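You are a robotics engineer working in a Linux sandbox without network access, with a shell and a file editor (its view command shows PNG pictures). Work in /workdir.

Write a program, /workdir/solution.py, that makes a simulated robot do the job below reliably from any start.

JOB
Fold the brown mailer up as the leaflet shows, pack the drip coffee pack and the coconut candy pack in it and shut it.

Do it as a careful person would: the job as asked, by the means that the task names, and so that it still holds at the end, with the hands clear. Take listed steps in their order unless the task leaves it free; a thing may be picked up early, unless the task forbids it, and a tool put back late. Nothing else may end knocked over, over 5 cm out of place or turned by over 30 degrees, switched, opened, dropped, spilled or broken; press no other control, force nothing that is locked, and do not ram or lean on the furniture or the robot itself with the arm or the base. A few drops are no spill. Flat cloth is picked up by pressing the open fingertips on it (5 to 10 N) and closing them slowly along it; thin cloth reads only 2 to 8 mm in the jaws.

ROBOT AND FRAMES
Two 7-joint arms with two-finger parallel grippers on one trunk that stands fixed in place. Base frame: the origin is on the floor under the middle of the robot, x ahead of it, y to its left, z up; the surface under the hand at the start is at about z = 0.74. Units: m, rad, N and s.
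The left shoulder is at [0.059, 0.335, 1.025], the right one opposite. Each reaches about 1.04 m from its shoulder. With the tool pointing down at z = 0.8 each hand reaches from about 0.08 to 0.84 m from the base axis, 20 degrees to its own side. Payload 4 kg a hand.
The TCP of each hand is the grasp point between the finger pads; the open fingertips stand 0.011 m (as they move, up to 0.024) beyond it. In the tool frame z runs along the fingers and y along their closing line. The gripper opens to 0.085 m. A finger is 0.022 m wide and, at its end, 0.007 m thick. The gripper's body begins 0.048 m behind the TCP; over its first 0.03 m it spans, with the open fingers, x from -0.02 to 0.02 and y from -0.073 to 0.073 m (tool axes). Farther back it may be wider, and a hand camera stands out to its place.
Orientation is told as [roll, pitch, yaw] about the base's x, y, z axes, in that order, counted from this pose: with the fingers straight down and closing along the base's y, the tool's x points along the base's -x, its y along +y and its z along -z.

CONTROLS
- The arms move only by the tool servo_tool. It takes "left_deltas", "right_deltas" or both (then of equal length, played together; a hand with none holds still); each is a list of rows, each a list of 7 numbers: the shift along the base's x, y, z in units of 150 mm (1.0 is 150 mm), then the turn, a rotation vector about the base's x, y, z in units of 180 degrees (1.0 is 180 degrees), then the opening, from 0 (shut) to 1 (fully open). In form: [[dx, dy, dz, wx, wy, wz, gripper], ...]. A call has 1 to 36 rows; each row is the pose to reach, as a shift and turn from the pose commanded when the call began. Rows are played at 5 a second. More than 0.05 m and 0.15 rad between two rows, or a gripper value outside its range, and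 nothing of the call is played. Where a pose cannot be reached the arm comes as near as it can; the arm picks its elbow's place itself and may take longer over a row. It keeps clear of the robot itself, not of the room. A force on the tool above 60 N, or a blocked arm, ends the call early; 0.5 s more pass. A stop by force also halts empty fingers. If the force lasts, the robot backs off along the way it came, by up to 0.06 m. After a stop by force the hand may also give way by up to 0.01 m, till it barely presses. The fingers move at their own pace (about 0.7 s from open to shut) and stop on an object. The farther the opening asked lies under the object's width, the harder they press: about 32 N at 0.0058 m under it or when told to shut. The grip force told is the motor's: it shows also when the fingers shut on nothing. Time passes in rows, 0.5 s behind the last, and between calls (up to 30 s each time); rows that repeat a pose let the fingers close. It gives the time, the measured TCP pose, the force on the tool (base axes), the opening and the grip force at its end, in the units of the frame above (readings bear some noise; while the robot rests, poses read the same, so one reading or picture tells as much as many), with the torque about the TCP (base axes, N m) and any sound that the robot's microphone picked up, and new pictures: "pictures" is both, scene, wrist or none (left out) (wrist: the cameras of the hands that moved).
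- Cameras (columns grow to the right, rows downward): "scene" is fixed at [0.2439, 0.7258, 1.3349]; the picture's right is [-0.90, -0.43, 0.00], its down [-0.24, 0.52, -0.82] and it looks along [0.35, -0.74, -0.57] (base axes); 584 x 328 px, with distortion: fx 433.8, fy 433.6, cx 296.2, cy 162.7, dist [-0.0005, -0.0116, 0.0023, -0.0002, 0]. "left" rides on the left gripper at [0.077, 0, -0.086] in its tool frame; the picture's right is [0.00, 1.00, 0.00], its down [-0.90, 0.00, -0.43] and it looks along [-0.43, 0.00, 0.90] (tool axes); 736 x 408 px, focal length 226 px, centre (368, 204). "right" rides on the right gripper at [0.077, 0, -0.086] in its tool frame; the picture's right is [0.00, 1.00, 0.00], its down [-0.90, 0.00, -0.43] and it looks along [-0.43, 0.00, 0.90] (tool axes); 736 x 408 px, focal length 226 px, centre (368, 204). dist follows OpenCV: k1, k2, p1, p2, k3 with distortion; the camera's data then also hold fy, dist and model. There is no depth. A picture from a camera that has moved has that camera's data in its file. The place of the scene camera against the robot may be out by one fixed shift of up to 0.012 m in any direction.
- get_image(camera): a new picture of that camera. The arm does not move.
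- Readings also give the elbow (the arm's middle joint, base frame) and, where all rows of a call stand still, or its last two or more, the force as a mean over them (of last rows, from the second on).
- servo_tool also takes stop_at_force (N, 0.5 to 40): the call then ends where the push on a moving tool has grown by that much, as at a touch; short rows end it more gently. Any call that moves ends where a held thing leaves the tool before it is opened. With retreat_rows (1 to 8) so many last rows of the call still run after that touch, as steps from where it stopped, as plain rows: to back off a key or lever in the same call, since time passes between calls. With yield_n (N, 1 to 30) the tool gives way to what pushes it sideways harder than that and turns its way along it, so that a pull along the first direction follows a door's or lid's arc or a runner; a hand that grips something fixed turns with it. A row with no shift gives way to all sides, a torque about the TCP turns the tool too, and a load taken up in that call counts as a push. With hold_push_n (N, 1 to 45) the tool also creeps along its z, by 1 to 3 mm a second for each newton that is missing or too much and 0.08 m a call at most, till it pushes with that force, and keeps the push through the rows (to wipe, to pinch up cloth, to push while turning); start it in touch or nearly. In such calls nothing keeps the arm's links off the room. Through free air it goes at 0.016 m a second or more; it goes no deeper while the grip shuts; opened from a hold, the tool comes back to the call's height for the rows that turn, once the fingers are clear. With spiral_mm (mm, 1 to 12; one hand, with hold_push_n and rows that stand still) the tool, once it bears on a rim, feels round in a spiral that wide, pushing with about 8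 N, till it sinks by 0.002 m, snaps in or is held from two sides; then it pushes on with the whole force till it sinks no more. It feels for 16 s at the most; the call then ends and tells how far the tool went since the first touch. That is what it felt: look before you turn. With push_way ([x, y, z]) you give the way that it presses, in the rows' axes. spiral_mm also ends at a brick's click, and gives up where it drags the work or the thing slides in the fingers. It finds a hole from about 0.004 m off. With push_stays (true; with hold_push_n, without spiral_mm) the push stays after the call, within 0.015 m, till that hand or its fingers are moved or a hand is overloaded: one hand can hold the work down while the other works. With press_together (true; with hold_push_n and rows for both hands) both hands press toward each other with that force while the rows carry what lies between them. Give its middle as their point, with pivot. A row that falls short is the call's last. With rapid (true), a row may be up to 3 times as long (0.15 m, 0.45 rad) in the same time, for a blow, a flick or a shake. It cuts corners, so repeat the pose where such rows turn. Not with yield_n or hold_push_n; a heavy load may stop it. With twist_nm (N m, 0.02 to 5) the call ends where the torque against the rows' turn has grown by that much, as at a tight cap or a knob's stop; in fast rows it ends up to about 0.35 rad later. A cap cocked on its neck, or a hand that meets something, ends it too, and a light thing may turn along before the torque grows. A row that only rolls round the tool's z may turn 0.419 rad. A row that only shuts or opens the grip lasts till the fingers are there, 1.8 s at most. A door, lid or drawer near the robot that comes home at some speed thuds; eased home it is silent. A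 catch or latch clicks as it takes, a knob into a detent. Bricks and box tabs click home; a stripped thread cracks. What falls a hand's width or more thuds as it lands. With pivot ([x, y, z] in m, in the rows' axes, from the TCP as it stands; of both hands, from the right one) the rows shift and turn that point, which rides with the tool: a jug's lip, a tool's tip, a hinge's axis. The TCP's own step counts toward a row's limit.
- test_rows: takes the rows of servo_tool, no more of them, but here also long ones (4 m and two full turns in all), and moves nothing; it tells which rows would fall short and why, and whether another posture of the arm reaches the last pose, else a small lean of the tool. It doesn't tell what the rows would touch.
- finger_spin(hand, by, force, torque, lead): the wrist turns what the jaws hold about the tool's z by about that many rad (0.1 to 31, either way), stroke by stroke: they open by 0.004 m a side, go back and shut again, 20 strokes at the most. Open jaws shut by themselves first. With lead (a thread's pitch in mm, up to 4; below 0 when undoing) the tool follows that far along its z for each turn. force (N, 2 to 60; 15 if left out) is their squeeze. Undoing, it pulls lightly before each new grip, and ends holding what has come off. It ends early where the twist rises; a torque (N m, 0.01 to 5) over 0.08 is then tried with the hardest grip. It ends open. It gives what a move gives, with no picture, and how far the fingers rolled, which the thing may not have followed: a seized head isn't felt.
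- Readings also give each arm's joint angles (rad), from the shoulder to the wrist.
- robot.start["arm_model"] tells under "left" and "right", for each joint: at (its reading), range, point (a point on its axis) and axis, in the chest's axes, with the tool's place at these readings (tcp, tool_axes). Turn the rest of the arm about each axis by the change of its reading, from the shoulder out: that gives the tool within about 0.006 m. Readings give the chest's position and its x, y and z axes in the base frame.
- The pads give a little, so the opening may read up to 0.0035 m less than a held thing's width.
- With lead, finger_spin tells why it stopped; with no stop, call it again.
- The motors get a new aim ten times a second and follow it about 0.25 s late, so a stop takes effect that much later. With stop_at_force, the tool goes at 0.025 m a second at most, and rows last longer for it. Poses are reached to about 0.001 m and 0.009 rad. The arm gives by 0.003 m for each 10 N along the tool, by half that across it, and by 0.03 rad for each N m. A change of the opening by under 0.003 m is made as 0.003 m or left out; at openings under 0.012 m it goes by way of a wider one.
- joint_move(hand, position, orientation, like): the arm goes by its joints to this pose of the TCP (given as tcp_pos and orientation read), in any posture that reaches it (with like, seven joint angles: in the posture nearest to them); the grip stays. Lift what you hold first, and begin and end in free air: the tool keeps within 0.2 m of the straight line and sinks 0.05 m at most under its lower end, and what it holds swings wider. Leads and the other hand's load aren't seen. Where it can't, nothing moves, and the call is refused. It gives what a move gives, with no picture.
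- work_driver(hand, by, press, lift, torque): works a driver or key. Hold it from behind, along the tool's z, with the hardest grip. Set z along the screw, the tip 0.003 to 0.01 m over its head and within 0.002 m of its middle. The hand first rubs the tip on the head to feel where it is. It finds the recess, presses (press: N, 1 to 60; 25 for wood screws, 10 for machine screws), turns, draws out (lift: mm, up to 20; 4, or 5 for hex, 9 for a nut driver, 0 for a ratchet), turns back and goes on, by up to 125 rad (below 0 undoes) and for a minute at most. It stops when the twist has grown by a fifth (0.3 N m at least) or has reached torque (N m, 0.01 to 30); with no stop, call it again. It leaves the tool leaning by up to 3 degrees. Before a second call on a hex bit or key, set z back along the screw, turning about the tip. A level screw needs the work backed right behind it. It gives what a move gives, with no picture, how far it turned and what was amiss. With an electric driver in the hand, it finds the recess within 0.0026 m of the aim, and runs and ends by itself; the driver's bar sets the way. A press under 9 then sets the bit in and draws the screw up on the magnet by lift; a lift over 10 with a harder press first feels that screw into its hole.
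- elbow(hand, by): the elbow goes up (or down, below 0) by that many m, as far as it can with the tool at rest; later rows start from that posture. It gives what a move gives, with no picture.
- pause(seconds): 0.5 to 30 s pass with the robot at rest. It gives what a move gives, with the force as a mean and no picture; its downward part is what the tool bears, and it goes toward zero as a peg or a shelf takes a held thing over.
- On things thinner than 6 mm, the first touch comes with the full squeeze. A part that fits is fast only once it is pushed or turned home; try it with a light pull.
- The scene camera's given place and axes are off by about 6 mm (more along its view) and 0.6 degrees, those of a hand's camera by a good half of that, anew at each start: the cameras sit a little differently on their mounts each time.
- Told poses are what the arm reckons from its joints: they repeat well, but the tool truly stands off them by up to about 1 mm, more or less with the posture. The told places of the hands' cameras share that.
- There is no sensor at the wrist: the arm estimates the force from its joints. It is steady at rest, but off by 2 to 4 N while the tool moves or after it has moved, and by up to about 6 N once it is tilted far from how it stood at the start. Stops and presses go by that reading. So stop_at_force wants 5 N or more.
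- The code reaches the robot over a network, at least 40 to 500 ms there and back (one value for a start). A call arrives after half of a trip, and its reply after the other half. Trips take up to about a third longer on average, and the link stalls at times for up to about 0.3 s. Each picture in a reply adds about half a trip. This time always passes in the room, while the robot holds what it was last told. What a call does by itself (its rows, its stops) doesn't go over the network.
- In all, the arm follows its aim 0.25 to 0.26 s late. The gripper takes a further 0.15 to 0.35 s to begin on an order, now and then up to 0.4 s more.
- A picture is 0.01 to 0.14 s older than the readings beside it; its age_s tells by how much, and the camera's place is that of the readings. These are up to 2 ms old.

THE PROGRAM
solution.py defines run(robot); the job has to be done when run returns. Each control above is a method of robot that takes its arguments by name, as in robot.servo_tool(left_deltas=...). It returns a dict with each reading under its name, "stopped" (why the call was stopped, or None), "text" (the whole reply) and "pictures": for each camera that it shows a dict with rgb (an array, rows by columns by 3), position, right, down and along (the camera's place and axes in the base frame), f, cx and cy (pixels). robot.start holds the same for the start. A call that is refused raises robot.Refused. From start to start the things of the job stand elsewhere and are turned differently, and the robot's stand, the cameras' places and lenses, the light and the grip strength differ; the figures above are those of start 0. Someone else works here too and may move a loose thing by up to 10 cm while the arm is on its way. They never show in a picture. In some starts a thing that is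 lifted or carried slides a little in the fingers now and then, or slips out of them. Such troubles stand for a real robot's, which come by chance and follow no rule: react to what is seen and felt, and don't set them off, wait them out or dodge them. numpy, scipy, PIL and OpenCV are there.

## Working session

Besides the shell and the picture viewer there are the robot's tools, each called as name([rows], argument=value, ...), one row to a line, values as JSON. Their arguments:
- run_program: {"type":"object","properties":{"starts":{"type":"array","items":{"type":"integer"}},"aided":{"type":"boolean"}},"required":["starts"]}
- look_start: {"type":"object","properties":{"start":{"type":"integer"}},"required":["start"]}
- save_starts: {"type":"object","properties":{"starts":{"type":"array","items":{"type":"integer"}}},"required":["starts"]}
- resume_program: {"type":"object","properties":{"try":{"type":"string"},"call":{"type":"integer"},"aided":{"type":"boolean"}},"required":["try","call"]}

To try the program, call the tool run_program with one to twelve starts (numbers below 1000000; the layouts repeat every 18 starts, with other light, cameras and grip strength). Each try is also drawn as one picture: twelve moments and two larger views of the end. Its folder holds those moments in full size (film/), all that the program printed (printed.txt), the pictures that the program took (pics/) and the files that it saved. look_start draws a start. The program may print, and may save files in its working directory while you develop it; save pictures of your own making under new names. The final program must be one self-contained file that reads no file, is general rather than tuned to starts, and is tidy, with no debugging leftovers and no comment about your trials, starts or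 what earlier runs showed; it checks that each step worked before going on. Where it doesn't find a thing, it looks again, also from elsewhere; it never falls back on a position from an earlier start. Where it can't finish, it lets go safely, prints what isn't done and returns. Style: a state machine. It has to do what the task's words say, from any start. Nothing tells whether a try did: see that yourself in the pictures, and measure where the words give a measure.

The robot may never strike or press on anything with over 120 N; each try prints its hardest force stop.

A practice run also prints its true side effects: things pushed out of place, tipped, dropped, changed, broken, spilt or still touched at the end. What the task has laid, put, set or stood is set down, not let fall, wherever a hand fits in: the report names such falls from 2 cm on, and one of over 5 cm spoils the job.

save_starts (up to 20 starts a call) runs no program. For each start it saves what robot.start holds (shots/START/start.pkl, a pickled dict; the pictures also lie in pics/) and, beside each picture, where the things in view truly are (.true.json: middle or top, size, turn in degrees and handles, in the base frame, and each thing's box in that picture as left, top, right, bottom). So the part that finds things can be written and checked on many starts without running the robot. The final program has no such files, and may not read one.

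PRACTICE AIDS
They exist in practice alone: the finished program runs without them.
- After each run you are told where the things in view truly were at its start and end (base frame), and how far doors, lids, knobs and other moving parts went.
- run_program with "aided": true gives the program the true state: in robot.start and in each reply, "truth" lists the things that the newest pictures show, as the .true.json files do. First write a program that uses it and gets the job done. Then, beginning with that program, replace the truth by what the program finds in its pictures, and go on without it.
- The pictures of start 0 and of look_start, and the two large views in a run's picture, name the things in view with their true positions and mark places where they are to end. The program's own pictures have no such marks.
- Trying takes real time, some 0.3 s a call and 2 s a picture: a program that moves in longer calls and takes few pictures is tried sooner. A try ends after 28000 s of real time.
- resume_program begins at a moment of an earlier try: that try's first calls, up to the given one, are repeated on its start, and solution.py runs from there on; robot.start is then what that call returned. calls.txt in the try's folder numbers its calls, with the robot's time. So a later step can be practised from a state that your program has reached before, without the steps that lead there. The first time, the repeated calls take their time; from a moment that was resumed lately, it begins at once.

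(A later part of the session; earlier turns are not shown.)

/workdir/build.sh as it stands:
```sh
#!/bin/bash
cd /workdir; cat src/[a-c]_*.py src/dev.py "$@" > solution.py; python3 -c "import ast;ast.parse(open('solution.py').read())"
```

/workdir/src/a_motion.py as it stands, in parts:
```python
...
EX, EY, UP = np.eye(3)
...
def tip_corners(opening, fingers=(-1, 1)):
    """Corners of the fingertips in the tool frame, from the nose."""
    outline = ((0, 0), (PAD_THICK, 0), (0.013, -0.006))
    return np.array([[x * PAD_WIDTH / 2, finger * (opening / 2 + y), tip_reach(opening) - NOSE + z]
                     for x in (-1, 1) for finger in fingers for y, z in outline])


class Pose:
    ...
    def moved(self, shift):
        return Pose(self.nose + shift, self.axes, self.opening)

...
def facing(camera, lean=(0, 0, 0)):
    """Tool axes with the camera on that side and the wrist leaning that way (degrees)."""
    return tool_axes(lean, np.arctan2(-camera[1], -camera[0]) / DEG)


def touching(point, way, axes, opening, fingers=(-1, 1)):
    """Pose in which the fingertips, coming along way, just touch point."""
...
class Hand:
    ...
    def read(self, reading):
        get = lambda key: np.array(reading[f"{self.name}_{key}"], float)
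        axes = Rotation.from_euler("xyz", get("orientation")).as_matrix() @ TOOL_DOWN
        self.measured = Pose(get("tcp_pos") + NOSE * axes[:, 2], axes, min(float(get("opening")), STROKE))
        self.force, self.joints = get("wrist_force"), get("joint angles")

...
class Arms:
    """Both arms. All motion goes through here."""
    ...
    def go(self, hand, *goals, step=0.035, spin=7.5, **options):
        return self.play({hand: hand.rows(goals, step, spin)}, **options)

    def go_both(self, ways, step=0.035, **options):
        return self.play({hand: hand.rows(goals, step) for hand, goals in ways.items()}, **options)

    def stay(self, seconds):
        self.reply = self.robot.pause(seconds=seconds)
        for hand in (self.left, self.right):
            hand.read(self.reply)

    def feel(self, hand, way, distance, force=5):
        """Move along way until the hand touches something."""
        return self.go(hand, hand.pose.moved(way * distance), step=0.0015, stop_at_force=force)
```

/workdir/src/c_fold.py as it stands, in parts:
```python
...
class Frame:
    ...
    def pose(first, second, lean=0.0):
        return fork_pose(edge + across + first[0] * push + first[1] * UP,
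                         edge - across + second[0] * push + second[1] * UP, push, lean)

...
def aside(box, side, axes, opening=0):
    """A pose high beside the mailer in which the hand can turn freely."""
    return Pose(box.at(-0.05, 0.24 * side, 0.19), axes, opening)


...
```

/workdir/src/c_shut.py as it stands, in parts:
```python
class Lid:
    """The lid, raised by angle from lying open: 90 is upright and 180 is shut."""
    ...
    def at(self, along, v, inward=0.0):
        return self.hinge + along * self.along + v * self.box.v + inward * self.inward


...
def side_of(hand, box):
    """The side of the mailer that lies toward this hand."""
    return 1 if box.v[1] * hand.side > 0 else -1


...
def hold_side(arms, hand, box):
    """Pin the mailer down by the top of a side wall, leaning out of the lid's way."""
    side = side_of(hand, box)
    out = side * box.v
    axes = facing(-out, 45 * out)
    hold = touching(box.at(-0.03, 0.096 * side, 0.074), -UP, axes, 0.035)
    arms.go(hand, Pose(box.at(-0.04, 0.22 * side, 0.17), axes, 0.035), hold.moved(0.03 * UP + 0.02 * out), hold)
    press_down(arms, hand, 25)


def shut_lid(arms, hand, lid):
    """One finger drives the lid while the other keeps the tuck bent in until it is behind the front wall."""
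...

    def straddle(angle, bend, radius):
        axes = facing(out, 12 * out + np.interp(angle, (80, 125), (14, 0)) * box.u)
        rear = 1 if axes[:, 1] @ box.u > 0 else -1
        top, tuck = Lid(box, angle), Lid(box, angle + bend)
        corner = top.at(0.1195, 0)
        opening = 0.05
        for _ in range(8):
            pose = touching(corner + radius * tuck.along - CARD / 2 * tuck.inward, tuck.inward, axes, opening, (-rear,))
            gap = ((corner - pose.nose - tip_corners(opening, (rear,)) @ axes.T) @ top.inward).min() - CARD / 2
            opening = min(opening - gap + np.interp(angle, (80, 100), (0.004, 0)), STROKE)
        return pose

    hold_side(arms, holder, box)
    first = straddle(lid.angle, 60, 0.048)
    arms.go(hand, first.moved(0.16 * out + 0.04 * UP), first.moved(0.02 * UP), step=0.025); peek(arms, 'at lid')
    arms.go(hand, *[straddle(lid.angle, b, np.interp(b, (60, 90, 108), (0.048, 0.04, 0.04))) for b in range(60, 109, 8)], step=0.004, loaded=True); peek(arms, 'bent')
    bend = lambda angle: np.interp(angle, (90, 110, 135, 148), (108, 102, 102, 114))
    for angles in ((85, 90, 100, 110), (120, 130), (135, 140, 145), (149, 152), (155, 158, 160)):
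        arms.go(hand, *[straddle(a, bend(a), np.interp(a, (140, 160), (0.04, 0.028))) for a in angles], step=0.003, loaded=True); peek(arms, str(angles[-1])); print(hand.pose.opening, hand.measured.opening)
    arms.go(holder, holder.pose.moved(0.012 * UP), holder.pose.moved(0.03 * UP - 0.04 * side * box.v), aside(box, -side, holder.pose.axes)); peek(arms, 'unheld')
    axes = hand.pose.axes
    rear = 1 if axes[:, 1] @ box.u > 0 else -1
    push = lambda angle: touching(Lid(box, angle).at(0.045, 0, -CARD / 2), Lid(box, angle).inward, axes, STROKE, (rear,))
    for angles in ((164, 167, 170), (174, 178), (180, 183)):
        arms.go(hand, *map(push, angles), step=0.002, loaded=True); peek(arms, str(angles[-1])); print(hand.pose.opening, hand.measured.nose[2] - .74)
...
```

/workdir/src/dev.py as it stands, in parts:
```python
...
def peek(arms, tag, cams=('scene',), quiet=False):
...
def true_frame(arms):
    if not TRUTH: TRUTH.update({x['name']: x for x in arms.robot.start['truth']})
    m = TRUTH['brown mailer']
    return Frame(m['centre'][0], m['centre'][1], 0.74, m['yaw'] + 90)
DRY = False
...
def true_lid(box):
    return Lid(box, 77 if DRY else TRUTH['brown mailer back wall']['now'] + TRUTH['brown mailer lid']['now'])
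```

```bash
cd /workdir
python3 - <<'E'
s=open('src/c_shut.py').read()
s=s.replace("np.interp(angle, (80, 125), (14, 0)) * box.u","np.interp(angle, (80, 140, 160, 172), (14, -12, -12, 0)) * box.u")
s=s.replace("np.interp(angle, (80, 100), (0.004, 0))","np.interp(angle, (80, 110), (0.004, -0.002))")
i=s.index("    bend = lambda angle")
s=s[:i]+'''
    def drive(poses):
        sag = hand.pose.nose - hand.measured.nose
        arms.go(hand, *[pose.moved(sag) for pose in poses], step=0.003, loaded=True)

    guide = lambda angle: straddle(angle, np.interp(angle, (90, 110, 135, 146, 160, 166), (108, 102, 102, 115, 115, 108)),
                                   np.interp(angle, (150, 160, 166), (0.04, 0.032, 0.022)))
    for angles in ((85, 90, 100, 110), (120, 127, 134), (138, 142, 146), (149, 152), (155, 158), (160, 163, 166)):
        drive(map(guide, angles)); peek(arms, str(angles[-1])); print(hand.pose.opening, hand.measured.opening, hand.pose.nose - hand.measured.nose)
        if angles[-1] == 134:
            arms.go(holder, holder.pose.moved(0.012 * UP), holder.pose.moved(0.03 * UP - 0.04 * out), aside(box, -side, holder.pose.axes)); peek(arms, 'unheld')
    last = guide(166)
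    rear = 1 if last.axes[:, 1] @ box.u > 0 else -1
    radius = ((last.nose + tip_corners(last.opening, (rear,))[:2] @ last.axes.T - lid.hinge) @ Lid(box, 166).along).mean(); print('radius', radius)

    def push(angle):
        top = Lid(box, angle)
        return touching(top.at(radius, 0), top.inward, tilted(angle), last.opening + np.interp(angle, (166, 176), (0, 0.012)), (rear,))

    for angles in ((168, 170, 172), (174, 176, 178)):
        drive(map(push, angles)); peek(arms, str(angles[-1])); print(hand.pose.opening, hand.measured.nose[2] - .74)
    arms.feel(hand, -UP, 0.012, force=8); peek(arms, 'pressed'); print(hand.measured.nose[2] - .74)
    arms.stay(30)
    arms.go(hand, hand.pose.moved(0.05 * UP), step=0.005)
    arms.go(hand, aside(box, side, hand.pose.axes)); peek(arms, 'shut', ('scene', 'left', 'right'))
    arms.stay(30); peek(arms, 'later')
'''
s=s.replace('''    def straddle(angle, bend, radius):
        axes = facing(out, 12 * out + np.interp(angle, (80, 140, 160, 172), (14, -12, -12, 0)) * box.u)
''','''    def tilted(angle):
        return facing(out, 8 * out + np.interp(angle, (80, 140, 160, 172), (14, -12, -12, 0)) * box.u)

    def straddle(angle, bend, radius):
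        axes = tilted(angle)
''')
open('src/c_shut.py','w').write(s)
E
cat > t1.py <<'E'
def run(robot):
    arms = Arms(robot); peek(arms, 'start', ('scene', 'left', 'right')); box = true_frame(arms)
    if DRY: arms.go_both({h: [aside(box, side_of(h, box), facing(-box.u))] for h in (arms.left, arms.right)}); peek(arms, 'aside')
    shut_lid(arms, arms.right, true_lid(box))
E
./build.sh t1.py;  python3 dry.py 14 .503 .04 179 | cut -c1-110; grep -n " 68[3-6]" runs/033_start14/calls.txt
```

```text
start          t=    0 err=0 margin=9.00 j6=9.00 gap=9000 low=9000 stand=9000
aside          t=    6 err=0 margin=0.60(l6) j6=1.17 gap=291 low=294 stand=356
at lid         t=   19 err=0 margin=0.57(r7) j6=0.62 gap=103 low=106 stand=268
bent           t=   24 err=0 margin=0.56(r7) j6=0.62 gap=89 low=106 stand=268
110            t=   29 err=0 margin=0.59(r7) j6=0.62 gap=72 low=106 stand=268
0.04151724318707528 0.04151724318707528 [0. 0. 0.]
134            t=   33 err=0 margin=0.77(r6) j6=0.62 gap=50 low=106 stand=268
0.04775755892059513 0.04775755892059513 [0. 0. 0.]
unheld         t=   36 err=0 margin=0.77(r6) j6=0.64 gap=47 low=118 stand=270
146            t=   39 err=0 margin=0.74(r6) j6=1.16 gap=188 low=178 stand=278
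0.05196188420831876 0.05196188420831875 [0. 0. 0.]
152            t=   40 err=0 margin=0.78(r6) j6=1.16 gap=189 low=168 stand=278
0.05616099978795767 0.05616099978795767 [0. 0. 0.]
158            t=   42 err=0 margin=0.80(r6) j6=1.16 gap=191 low=161 stand=278
0.057060341976437015 0.057060341976437015 [0. 0. 0.]
166            t=   44 err=0 margin=0.81(r6) j6=1.06 gap=192 low=156 stand=278
0.06467453829100292 0.06467453829100292 [0. 0. 0.]
radius 0.050523770692393694
172            t=   46 err=0 margin=0.88(l6) j6=0.91 gap=184 low=155 stand=278
0.07187453829100292 0.06531677307290407
178            t=   48 err=0 margin=0.88(l6) j6=0.91 gap=184 low=148 stand=278
0.07667453829100292 0.058273819466633126
pressed        t=   49 err=0 margin=0.88(l6) j6=0.89 gap=185 low=142 stand=278
0.05227381946663312
shut           t=   84 err=0 margin=0.88(l6) j6=0.90 gap=183 low=147 stand=278
later          t=  114 err=0 margin=9.00 j6=9.00 gap=9000 low=9000 stand=9000
281:281 683.8 s servo_tool
282:282 684.2 s get_image
283:283 684.8 s get_image
284:284 685.4 s get_image
```

resume_program(try="033_start14", call=284, aided=true)

```text
start 14: the program ran to its end; ended at 819 s after 38 calls; force stops 0; side effects: drip coffee pack was let fall 4 cm into its place; picture: runs/034_start14/film.png
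truly, at the start (base frame, m): brown mailer middle [0.57, 0.0, 0.741], turned -5.0 degrees; drip coffee pack middle [0.733, 0.417, 0.749], turned 97.0 degrees; brown mailer inside top [0.571, 0.004, 0.743], turned -5.0 degrees; coconut candy pack middle [0.597, -0.249, 0.749], turned -33.0 degrees; brown mailer tuck flap middle [0.595, 0.271, 0.741], turned to -0.0 degrees (shut 90.0, open 0.0); brown mailer left lid wing middle [0.477, 0.195, 0.741], turned to 0.0 degrees (shut 90.0, open 0.0); brown mailer lid middle [0.587, 0.183, 0.741], turned to -0.0 degrees (shut 90.0, open 0.0); brown mailer right lid wing middle [0.697, 0.174, 0.741], turned to 0.0 degrees (shut 90.0, open 0.0); brown mailer back wall middle [0.579, 0.093, 0.741], turned to -0.0 degrees (shut 90.0, open 0.0); brown mailer left back ear middle [0.457, 0.102, 0.741], turned to 0.0 degrees (shut 90.0, open 0.0); brown mailer left front ear middle [0.44, -0.08, 0.741], turned to -0.0 degrees (shut 90.0, open 0.0); brown mailer front wall middle [0.562, -0.093, 0.741], turned to 0.0 degrees (shut 90.0, open 0.0); brown mailer right back ear middle [0.701, 0.08, 0.741], turned to 0.0 degrees (shut 90.0, open 0.0); brown mailer left outer wall middle [0.441, 0.012, 0.741], turned to -0.0 degrees (shut 90.0, open 0.0); brown mailer left wall top middle [0.406, 0.015, 0.741], turned to 0.0 degrees (shut 90.0, open 0.0); brown mailer left inner wall middle [0.372, 0.018, 0.741], turned to 0.0 degrees (shut 90.0, open 0.0)
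truly, at the end (base frame, m): brown mailer middle [0.491, 0.043, 0.741], turned 88.0 degrees; drip coffee pack middle [0.731, 0.417, 0.749], turned 98.0 degrees; coconut candy pack middle [0.493, 0.044, 0.752], turned -92.0 degrees; brown mailer right wall top middle [0.494, 0.138, 0.805], turned to 81.2 degrees (shut 90.0, open 0.0); brown mailer right lid wing middle [0.497, 0.124, 0.82], turned to 102.6 degrees (shut 90.0, open 0.0); brown mailer left lid wing middle [0.492, -0.04, 0.82], turned to 102.2 degrees (shut 90.0, open 0.0); brown mailer left wall top middle [0.488, -0.053, 0.805], turned to 80.9 degrees (shut 90.0, open 0.0); brown mailer right outer wall middle [0.494, 0.141, 0.773], turned to 89.6 degrees (shut 90.0, open 0.0); brown mailer left outer wall middle [0.488, -0.056, 0.773], turned to 89.6 degrees (shut 90.0, open 0.0); brown mailer tuck flap middle [0.556, 0.041, 0.863], turned to 53.2 degrees (shut 90.0, open 0.0); brown mailer lid middle [0.48, 0.043, 0.838], turned to 54.4 degrees (shut 90.0, open 0.0); brown mailer front wall middle [0.552, 0.041, 0.773], turned to 90.8 degrees (shut 90.0, open 0.0)
truly, parts that move: brown mailer tuck flap turns from 90 (shut) to 0 (open) degrees: -0 at the start, -0.8 to 120.3 on the way, 53.2 at the end; brown mailer left lid wing turns from 90 (shut) to 0 (open) degrees: 0 at the start, 0 to 172 on the way, 102.2 at the end; brown mailer lid turns from 90 (shut) to 0 (open) degrees: -0 at the start, -14.8 to 86.4 on the way, 54.4 at the end; brown mailer right lid wing turns from 90 (shut) to 0 (open) degrees: 0 at the start, 0 to 172 on the way, 102.6 at the end; brown mailer back wall turns from 90 (shut) to 0 (open) degrees: -0 at the start, -0 to 91.2 on the way, 91.2 at the end; brown mailer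 left back ear turns from 90 (shut) to 0 (open) degrees: 0 at the start, 0 to 0 on the way, 0 at the end; brown mailer left front ear turns from 90 (shut) to 0 (open) degrees: -0 at the start, -0 to -0 on the way, -0 at the end; brown mailer front wall turns from 90 (shut) to 0 (open) degrees: 0 at the start, 0 to 91.2 on the way, 90.8 at the end
[start] t=685 L[ 0 -2 -1] R[-5  3 -2] 0.508,0.041,89 Li=98 Lt=81 Lo=90 Ri=98 Rt=81 Ro=90 F=90 B=89 lid=-14 Lw=102 Rw=103 T=63
[at lid] t=707 L[-1  0 24] R[-4  2  2] 0.508,0.041,89 
[bent] t=712 L[-2  0 24] R[-4  2  5] 0.508,0.041,89 lid=-10 T=100
[110] t=719 L[-1  0 24] R[-4  2  2] 0.508,0.041,89 B=91 lid=18
0.04151724318707531 0.0419 [ 0.0001  0.0009 -0.0013]
[134] t=724 L[-1  0 26] R[-1  1  6] 0.508,0.041,89 lid=41 T=99
0.04775755892059513 0.0493 [-0.0006  0.0009 -0.0031]
[unheld] t=728 L[ 0 -1  1] R[-1  1  6] 0.508,0.041,89 
[146] t=731 L[ 0 -1  1] R[0 0 6] 0.494,0.04,88 lid=59 T=93
0.05196188420831876 0.0531 [-0.0011  0.0004 -0.0024]
[152] t=735 L[ 0 -1  1] R[-2  0  1] 0.488,0.039,88 lid=68 T=83
0.05616099978795767 0.0568 [ 0.0005  0.0002 -0.0009]
[158] t=737 L[ 0 -1  1] R[-2  1  1] 0.487,0.038,88 lid=72 T=76
0.057060341976437015 0.0568 [ 0.0005  0.0003 -0.001 ]
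[166] t=740 L[ 0 -1  1] R[-1  0  2] 0.487,0.038,88 lid=78 T=64
0.06467453829100292 0.0648 [ 0.0005  0.0004 -0.0011]
radius 0.050523770692393694
[172] t=743 L[ 0 -2  1] R[-2  1  2] 0.489,0.043,88 lid=82
0.07187453829100292 0.0657348636212487
[178] t=746 L[ 0 -2  1] R[-4  2  6] 0.49,0.043,88 lid=85 T=57
0.07667453829100292 0.05962827252938596
[pressed] t=748 L[ 0 -2  1] R[-4  2  4] 0.49,0.043,88 lid=86 T=50
0.058131208286107516
[shut] t=785 L[ 0 -2  1] R[0 1 2] 0.491,0.043,88 lid=54 T=53
[later] t=818 L[ 0 -2  1] R[-2  2  2] 0.491,0.043,88
```

```bash
cd /workdir
python3 - <<'E'
s=open('src/c_shut.py').read()
s=s.replace("axes = facing(-out, 45 * out)","axes = facing(-out, 68 * out)").replace("box.at(-0.03, 0.096 * side, 0.074)","box.at(-0.025, 0.0965 * side, 0.074)")
old=s[s.index("        if angles[-1] == 134:"):s.index("    last = guide(166)")]
s=s.replace(old,"")
s=s.replace("""    arms.feel(hand, -UP, 0.012, force=8); peek(arms, 'pressed')""","""    arms.go(holder, holder.pose.moved(0.012 * UP), holder.pose.moved(0.03 * UP - 0.04 * out), aside(box, -side, holder.pose.axes)); peek(arms, 'unheld')
    arms.feel(hand, -UP, 0.012, force=8); peek(arms, 'pressed')""")
open('src/c_shut.py','w').write(s)
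E
./build.sh t1.py;  python3 dry.py 14 .503 .04 179 | cut -c1-110 | grep t=
```

```text
start          t=    0 err=0 margin=9.00 j6=9.00 gap=9000 low=9000 stand=9000
aside          t=    6 err=0 margin=0.60(l6) j6=1.17 gap=291 low=294 stand=356
at lid         t=   20 err=0 margin=0.57(r7) j6=0.72 gap=151 low=61 stand=153
bent           t=   24 err=0 margin=0.56(r7) j6=0.72 gap=129 low=61 stand=153
110            t=   30 err=0 margin=0.59(r7) j6=0.72 gap=104 low=61 stand=153
134            t=   34 err=0 margin=0.71(l2) j6=0.72 gap=80 low=61 stand=153
146            t=   37 err=0 margin=0.71(l2) j6=0.72 gap=75 low=61 stand=153
152            t=   38 err=0 margin=0.71(l2) j6=0.72 gap=75 low=61 stand=153
158            t=   40 err=0 margin=0.71(l2) j6=0.72 gap=76 low=61 stand=153
166            t=   42 err=0 margin=0.71(l2) j6=0.72 gap=77 low=61 stand=153
172            t=   44 err=0 margin=0.71(l2) j6=0.72 gap=69 low=61 stand=153
178            t=   46 err=0 margin=0.71(l2) j6=0.72 gap=70 low=61 stand=153
unheld         t=   48 err=0 margin=0.74(l2) j6=0.73 gap=70 low=73 stand=158
pressed        t=   50 err=0 margin=0.82(l6) j6=0.89 gap=189 low=142 stand=183
shut           t=   85 err=0 margin=0.82(l6) j6=0.90 gap=186 low=147 stand=183
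later          t=  115 err=0 margin=9.00 j6=9.00 gap=9000 low=9000 stand=9000
```

resume_program(try="033_start14", call=284, aided=true)

```text
start 14: the program ran to its end; ended at 819 s after 38 calls; force stops 0; side effects: drip coffee pack was let fall 4 cm into its place; picture: runs/035_start14/film.png
truly, at the start (base frame, m): brown mailer middle [0.57, 0.0, 0.741], turned -5.0 degrees; drip coffee pack middle [0.733, 0.417, 0.749], turned 97.0 degrees; brown mailer inside top [0.571, 0.004, 0.743], turned -5.0 degrees; coconut candy pack middle [0.597, -0.249, 0.749], turned -33.0 degrees; brown mailer tuck flap middle [0.595, 0.271, 0.741], turned to -0.0 degrees (shut 90.0, open 0.0); brown mailer left lid wing middle [0.477, 0.195, 0.741], turned to 0.0 degrees (shut 90.0, open 0.0); brown mailer lid middle [0.587, 0.183, 0.741], turned to -0.0 degrees (shut 90.0, open 0.0); brown mailer right lid wing middle [0.697, 0.174, 0.741], turned to 0.0 degrees (shut 90.0, open 0.0); brown mailer back wall middle [0.579, 0.093, 0.741], turned to -0.0 degrees (shut 90.0, open 0.0); brown mailer left back ear middle [0.457, 0.102, 0.741], turned to 0.0 degrees (shut 90.0, open 0.0); brown mailer left front ear middle [0.44, -0.08, 0.741], turned to -0.0 degrees (shut 90.0, open 0.0); brown mailer front wall middle [0.562, -0.093, 0.741], turned to 0.0 degrees (shut 90.0, open 0.0); brown mailer right back ear middle [0.701, 0.08, 0.741], turned to 0.0 degrees (shut 90.0, open 0.0); brown mailer left outer wall middle [0.441, 0.012, 0.741], turned to -0.0 degrees (shut 90.0, open 0.0); brown mailer left wall top middle [0.406, 0.015, 0.741], turned to 0.0 degrees (shut 90.0, open 0.0); brown mailer left inner wall middle [0.372, 0.018, 0.741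], turned to 0.0 degrees (shut 90.0, open 0.0)
truly, at the end (base frame, m): drip coffee pack middle [0.731, 0.417, 0.749], turned 98.0 degrees; brown mailer right wall top middle [0.51, 0.136, 0.805], turned to 81.4 degrees (shut 90.0, open 0.0); brown mailer left wall top middle [0.506, -0.054, 0.805], turned to 80.9 degrees (shut 90.0, open 0.0); brown mailer right outer wall middle [0.51, 0.139, 0.773], turned to 89.6 degrees (shut 90.0, open 0.0); brown mailer left outer wall middle [0.505, -0.058, 0.773], turned to 89.6 degrees (shut 90.0, open 0.0); brown mailer left inner wall middle [0.506, -0.05, 0.775], turned to 98.4 degrees (shut 90.0, open 0.0); brown mailer lid middle [0.508, 0.041, 0.802], turned to 91.1 degrees (shut 90.0, open 0.0); brown mailer front wall middle [0.57, 0.039, 0.773], turned to 89.2 degrees (shut 90.0, open 0.0); brown mailer back wall middle [0.447, 0.042, 0.773], turned to 91.1 degrees (shut 90.0, open 0.0)
truly, parts that move: brown mailer tuck flap turns from 90 (shut) to 0 (open) degrees: -0 at the start, -0 to 115.2 on the way, 88.5 at the end; brown mailer left lid wing turns from 90 (shut) to 0 (open) degrees: 0 at the start, 0 to 102.5 on the way, 102.2 at the end; brown mailer lid turns from 90 (shut) to 0 (open) degrees: -0 at the start, -13.7 to 91.1 on the way, 91.1 at the end; brown mailer right lid wing turns from 90 (shut) to 0 (open) degrees: 0 at the start, 0 to 102.9 on the way, 102.7 at the end; brown mailer back wall turns from 90 (shut) to 0 (open) degrees: -0 at the start, -0 to 91.2 on the way, 91.1 at the end; brown mailer left back ear turns from 90 (shut) to 0 (open) degrees: 0 at the start, 0 to 0 on the way, 0 at the end; brown mailer left front ear turns from 90 (shut) to 0 (open) degrees: -0 at the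 start, -0 to -0 on the way, -0 at the end; brown mailer front wall turns from 90 (shut) to 0 (open) degrees: 0 at the start, 0 to 90.2 on the way, 89.2 at the end
[start] t=685 L[ 0 -2 -1] R[-5  3 -2] 0.508,0.041,89 Li=98 Lt=81 Lo=90 Ri=98 Rt=81 Ro=90 F=90 B=89 lid=-14 Lw=102 Rw=103 T=63
[at lid] t=707 L[ 0  2 26] R[-3  3  2] 0.508,0.041,89 
[bent] t=712 L[ 0  2 26] R[-4  2  4] 0.508,0.041,89 lid=-10 T=101
[110] t=719 L[ 0  2 26] R[-3  3  1] 0.508,0.041,89 B=91 lid=18
0.04151724318707531 0.0419 [ 0.0006  0.0008 -0.0014]
[134] t=724 L[ 0  2 26] R[-1  1  6] 0.508,0.041,89 lid=42 T=98
0.04775755892059513 0.0472 [-0.0013  0.0002 -0.0032]
[146] t=728 L[-1  2 26] R[0 2 7] 0.508,0.041,89 lid=54 T=114
0.05196188420831876 0.0515 [-0.0022 -0.0007 -0.0043]
[152] t=730 L[ 0  2 26] R[1 4 6] 0.508,0.041,89 lid=59
0.05616099978795767 0.0568 [-0.002  -0.0008 -0.005 ]
[158] t=732 L[ 0  2 26] R[2 3 9] 0.508,0.041,89 B=90 lid=67 T=115
0.057060341976437015 0.0576 [-0.0021 -0.0016 -0.0053]
[166] t=736 L[-1  2 26] R[0 1 5] 0.508,0.041,89 lid=75 T=107
0.06467453829100292 0.0744 [-0.0002  0.0015 -0.0006]
radius 0.050523770692393694
[172] t=739 L[-1  2 26] R[-5 -3  8] 0.508,0.041,89 lid=76 T=100
0.07187453829100292 0.06753577857434834
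[178] t=741 L[-1  1 26] R[-3 -1  5] 0.508,0.041,89 lid=87 T=93
0.07667453829100292 0.05742846270352264
[unheld] t=745 L[ 2 -2  2] R[-4 -1  4] 0.508,0.041,89 
[pressed] t=748 L[ 2 -2  2] R[-4  0  6] 0.508,0.041,89 F=89 B=91 lid=91 T=88
0.053529354138028507
[shut] t=786 L[ 1 -2  2] R[-1  2  2] 0.508,0.041,89 
[later] t=819 L[ 1 -2  2] R[-2  2  2]
```

```bash
cd /workdir
python3 - <<'E'
import pickle,numpy as np,json,glob
from PIL import Image
tiles=[]
for s in range(18):
    st=pickle.load(open(f'shots/{s}/start.pkl','rb'))
    P=st['pictures']
    T={}
    for f in glob.glob(f'shots/{s}/pics/*.true.json'):
        d=json.load(open(f))
        for x in (d if isinstance(d,list) else d.get('things',d.get('truth'))): T[x['name']]=x
    lf=T.get('mailer leaflet',{})
    print(s,[ (c,P[c]['rgb'].shape[:2],round(P[c]['f']),'D' if 'dist' in P[c] else '') for c in ('left','right')],T['brown mailer']['centre'][2],lf.get('centre'),lf.get('yaw'),lf.get('size'), np.round(st['left_tcp_pos'],2),np.round(st['right_tcp_pos'],2))
print(P['left'].keys()); print(P['scene'].keys()); print([k for k in st])
for s in (1,5,8,12,15,17):
    st=pickle.load(open(f'shots/{s}/start.pkl','rb')); tiles.append(st['pictures']['right' if s%2 else 'left']['rgb'])
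im=np.vstack([np.hstack(tiles[i:i+2]) for i in (0,2,4)]); Image.fromarray(im).save('v/m.png')
E
```

```text
0 [('left', (408, 736), 226, ''), ('right', (408, 736), 226, '')] 0.741 None None None [0.48 0.25 1.04] [ 0.44 -0.14  1.08]
1 [('left', (408, 736), 226, ''), ('right', (408, 736), 226, '')] 0.741 None None None [0.48 0.26 1.01] [ 0.43 -0.63  1.04]
2 [('left', (408, 736), 226, ''), ('right', (408, 736), 226, '')] 0.741 None None None [0.56 0.28 0.98] [ 0.43 -0.17  1.06]
3 [('left', (408, 736), 226, ''), ('right', (408, 736), 226, '')] 0.741 None None None [0.48 0.25 1.07] [ 0.52 -0.15  0.99]
4 [('left', (408, 736), 226, ''), ('right', (408, 736), 226, '')] 0.741 None None None [0.38 0.68 0.98] [ 0.5  -0.22  1.  ]
5 [('left', (408, 736), 226, ''), ('right', (408, 736), 226, '')] 0.741 None None None [0.48 0.26 1.  ] [ 0.44 -0.14  1.08]
6 [('left', (408, 736), 226, ''), ('right', (408, 736), 226, '')] 0.741 None None None [0.49 0.24 0.99] [ 0.51 -0.18  0.98]
7 [('left', (408, 736), 226, ''), ('right', (408, 736), 226, '')] 0.741 None None None [0.53 0.12 1.01] [ 0.46 -0.29  1.04]
8 [('left', (408, 736), 226, ''), ('right', (408, 736), 226, '')] 0.741 None None None [0.45 0.3  1.08] [ 0.45 -0.6   1.05]
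9 [('left', (408, 736), 226, ''), ('right', (408, 736), 226, '')] 0.741 None None None [0.41 0.65 0.98] [ 0.52 -0.17  1.  ]
10 [('left', (408, 736), 226, ''), ('right', (408, 736), 226, '')] 0.741 None None None [0.5  0.21 1.05] [ 0.52 -0.15  1.  ]
11 [('left', (408, 736), 226, ''), ('right', (408, 736), 226, '')] 0.741 None None None [0.51 0.17 0.98] [ 0.55 -0.3   0.97]
12 [('left', (408, 736), 226, ''), ('right', (408, 736), 226, '')] 0.741 None None None [0.46 0.58 1.02] [ 0.33 -0.72  0.99]
13 [('left', (408, 736), 226, ''), ('right', (408, 736), 226, '')] 0.741 None None None [0.51 0.2  0.98] [ 0.32 -0.57  1.06]
14 [('left', (408, 736), 226, ''), ('right', (408, 736), 226, '')] 0.741 None None None [0.54 0.31 1.  ] [ 0.42 -0.18  1.08]
15 [('left', (408, 736), 226, ''), ('right', (408, 736), 226, '')] 0.741 None None None [0.43 0.33 1.08] [ 0.48 -0.54  1.03]
16 [('left', (408, 736), 226, ''), ('right', (408, 736), 226, '')] 0.741 None None None [0.39 0.67 0.98] [ 0.49 -0.24  1.05]
17 [('left', (408, 736), 226, ''), ('right', (408, 736), 226, '')] 0.741 None None None [0.53 0.12 0.99] [ 0.49 -0.23  1.06]
dict_keys(['position', 'right', 'down', 'along', 'f', 'cx', 'cy', 'age_s', 'rgb'])
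dict_keys(['position', 'right', 'down', 'along', 'f', 'cx', 'cy', 'fy', 'dist', 'model', 'age_s', 'rgb'])
['stopped', 'text', 'time', 'left_tcp_pos', 'left_orientation', 'left_wrist_force', 'left_torque', 'left_opening', 'left_grasp_force', 'left_joint angles', 'left_elbow', 'right_tcp_pos', 'right_orientation', 'right_wrist_force', 'right_torque', 'right_opening', 'right_grasp_force', 'right_joint angles', 'right_elbow', 'chest position', 'chest axes', 'pictures', 'arm_model']
```

View /workdir/v/m.png

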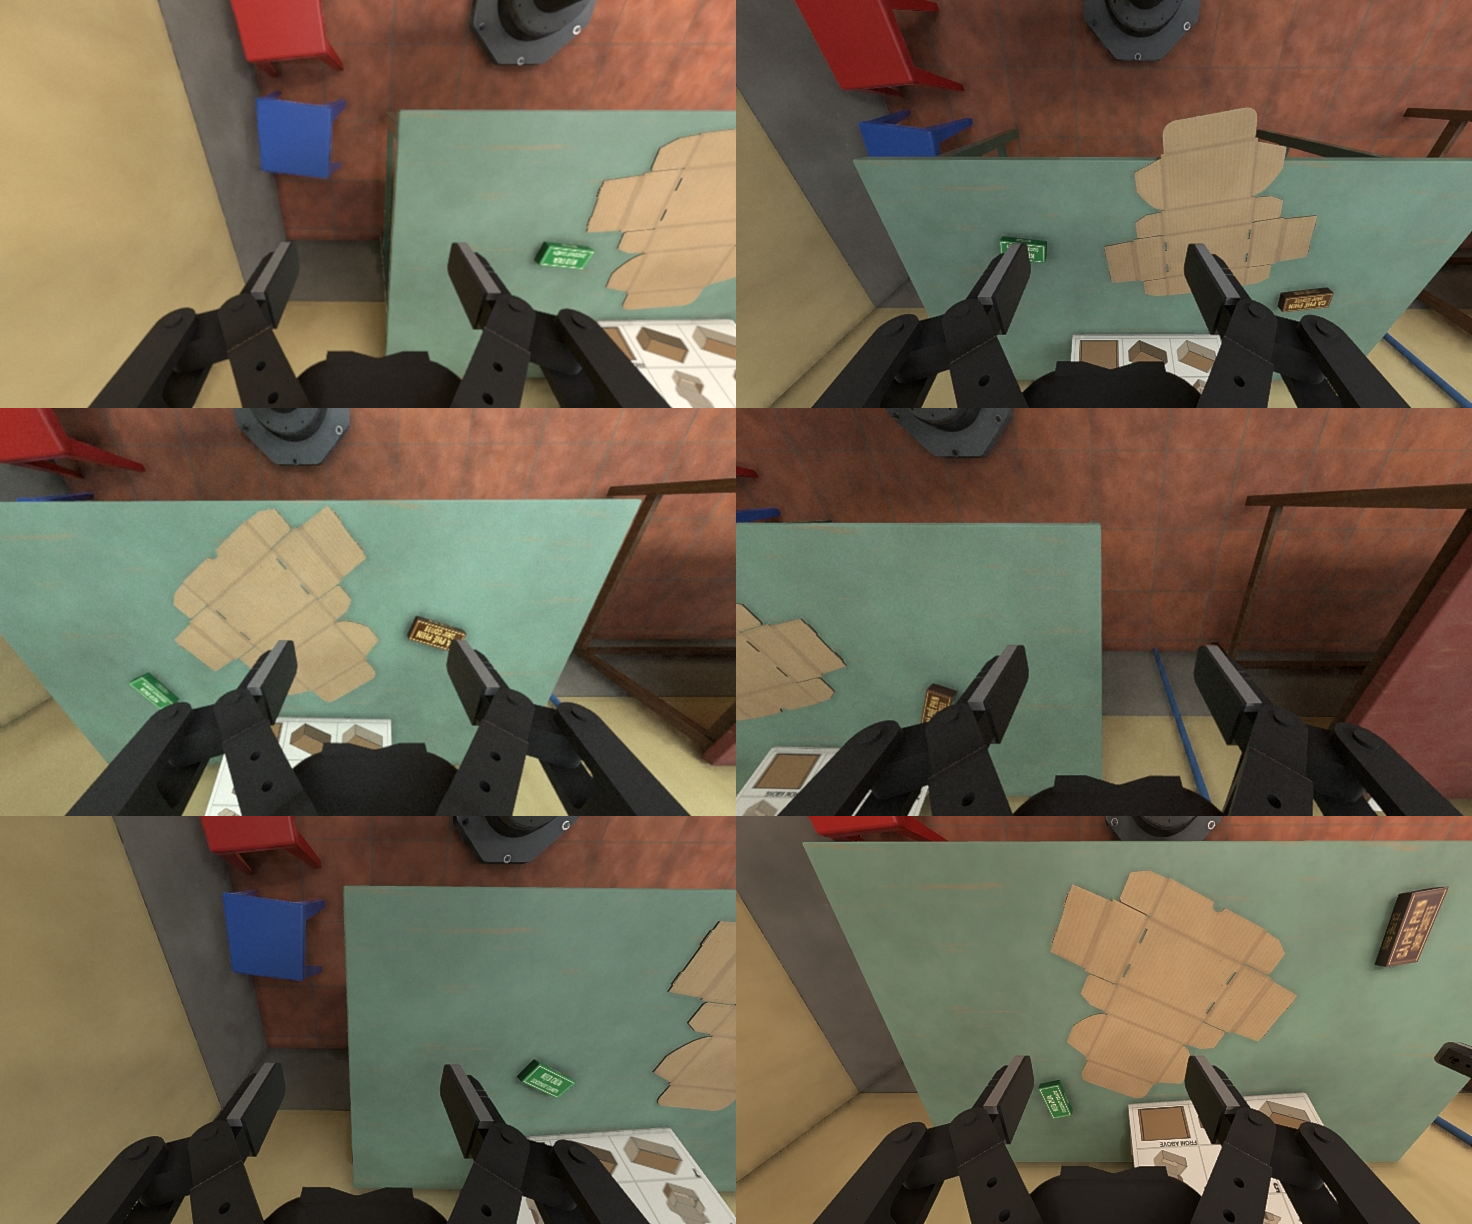

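```bash
cd /workdir; python3 - <<'E'
import pickle,numpy as np,json,glob,cv2
def proj(P,pts):
    R=np.array([P['right'],P['down'],P['along']]);c=(np.array(pts)-P['position'])@R.T
    return c[:,:2]/c[:,2:]*P['f']+[P['cx']-.5,P['cy']-.5]
for s in range(18):
    st=pickle.load(open(f'shots/{s}/start.pkl','rb'))
    T={}
    for f in glob.glob(f'shots/{s}/pics/*.true.json'):
        d=json.load(open(f))
        for x in (d if isinstance(d,list) else d.get('things',d.get('truth'))): T[x['name']]=x
    for cam in ('left','right')[s%2:s%2+1]:
        P=st['pictures'][cam];im=P['rgb'].astype(float)
        g=(im[...,1]>im[...,0]*1.04)&(im[...,1]>im[...,2])&(im[...,1]>70)
        t=np.median(im[g],axis=0)
        def ab(px):
            px=px.reshape(-1,3)+4; l=np.log(px/(t+4)); return np.median(np.c_[l[:,0]-l[:,1],l[:,2]-l[:,1],l[:,1]],axis=0).round(2)
        def at(p,r=5):
            u,v=proj(P,[p])[0].astype(int)
            return ab(im[v-r:v+r,u-r:u+r]) if r<u<730 and r<v<330 else None
        l=np.log((im[g]+4)/(t+4)); sd=np.percentile(np.c_[l[:,0]-l[:,1],l[:,2]-l[:,1]],[5,95],axis=0).round(2).T.tolist()
        print(s,t,sd,'card',at(T['brown mailer']['centre']),'floor',at([.15,0.3*(-1)**s,0],10),'grip',ab(im[380:400,350:380]))
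E
```

```text
0 [ 93. 112.  94.] [[-0.04, 0.05], [-0.03, 0.04]] card [ 0.36 -0.14  0.03] floor [ 0.63 -0.09 -0.48] grip [ 0.25  0.09 -1.42]
1 [131. 155. 132.] [[-0.02, 0.05], [-0.03, 0.03]] card [ 0.34 -0.12  0.15] floor [ 0.63 -0.09 -0.87] grip [ 0.28  0.02 -1.43]
2 [ 98. 125. 108.] [[-0.03, 0.05], [-0.02, 0.03]] card [ 0.35 -0.14  0.09] floor None grip [ 0.23  0.11 -1.36]
3 [ 97. 118.  98.] [[-0.04, 0.04], [-0.03, 0.03]] card [ 0.35 -0.14  0.16] floor None grip [ 0.25  0.05 -1.31]
4 [106. 131. 107.] [[-0.01, 0.07], [-0.01, 0.03]] card None floor [ 0.65 -0.09 -0.69] grip [ 0.32  0.1  -1.44]
5 [101. 123. 107.] [[-0.03, 0.05], [-0.03, 0.02]] card [ 0.2   0.11 -0.15] floor [ 0.65 -0.08 -0.92] grip [ 0.22  0.07 -1.41]
6 [119. 143. 119.] [[-0.02, 0.05], [-0.02, 0.02]] card [ 0.37 -0.15  0.04] floor [ 0.07 -0.    0.05] grip [ 0.25  0.06 -1.38]
7 [100. 121. 103.] [[-0.04, 0.04], [-0.04, 0.04]] card [ 0.34 -0.13  0.16] floor [ 0.63 -0.12 -0.8 ] grip [ 0.21  0.08 -1.22]
8 [126. 160. 138.] [[-0.03, 0.08], [-0.03, 0.03]] card [ 0.34 -0.14  0.09] floor [ 0.63 -0.11 -0.51] grip [ 0.23  0.08 -1.49]
9 [ 86. 105.  90.] [[-0.03, 0.04], [-0.02, 0.02]] card [ 0.36 -0.15  0.18] floor [ 0.62 -0.1  -0.91] grip [ 0.22  0.08 -1.14]
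10 [ 99. 121. 105.] [[-0.03, 0.05], [-0.01, 0.03]] card [ 0.35 -0.13  0.11] floor [ 0.63 -0.09 -0.54] grip [0.2  0.09 0.39]
11 [109. 133. 115.] [[-0.03, 0.04], [-0.03, 0.02]] card [ 0.35 -0.14  0.16] floor None grip [ 0.25  0.05 -1.36]
12 [105. 130. 109.] [[-0.02, 0.06], [-0.02, 0.03]] card None floor [ 0.68 -0.14 -0.64] grip [ 0.29  0.1  -1.43]
13 [ 93. 113.  95.] [[-0.02, 0.04], [-0.03, 0.02]] card [ 0.35 -0.14  0.15] floor [ 0.64 -0.12 -0.83] grip [ 0.27  0.03 -1.3 ]
14 [120. 144. 120.] [[-0.03, 0.05], [-0.04, 0.03]] card [ 0.35 -0.14  0.06] floor None grip [ 0.26  0.08 -1.47]
15 [100. 121. 103.] [[-0.02, 0.04], [-0.03, 0.02]] card None floor [ 0.64 -0.09 -0.88] grip [ 0.27  0.02 -1.39]
16 [107. 136. 122.] [[-0.02, 0.07], [-0.02, 0.02]] card None floor [ 0.65 -0.09 -0.64] grip [ 0.29  0.11 -1.45]
17 [116. 128. 103.] [[-0.03, 0.02], [-0.02, 0.03]] card [ 0.34 -0.15  0.14] floor [ 0.51 -0.1  -0.76] grip [ 0.22  0.07 -1.27]
```

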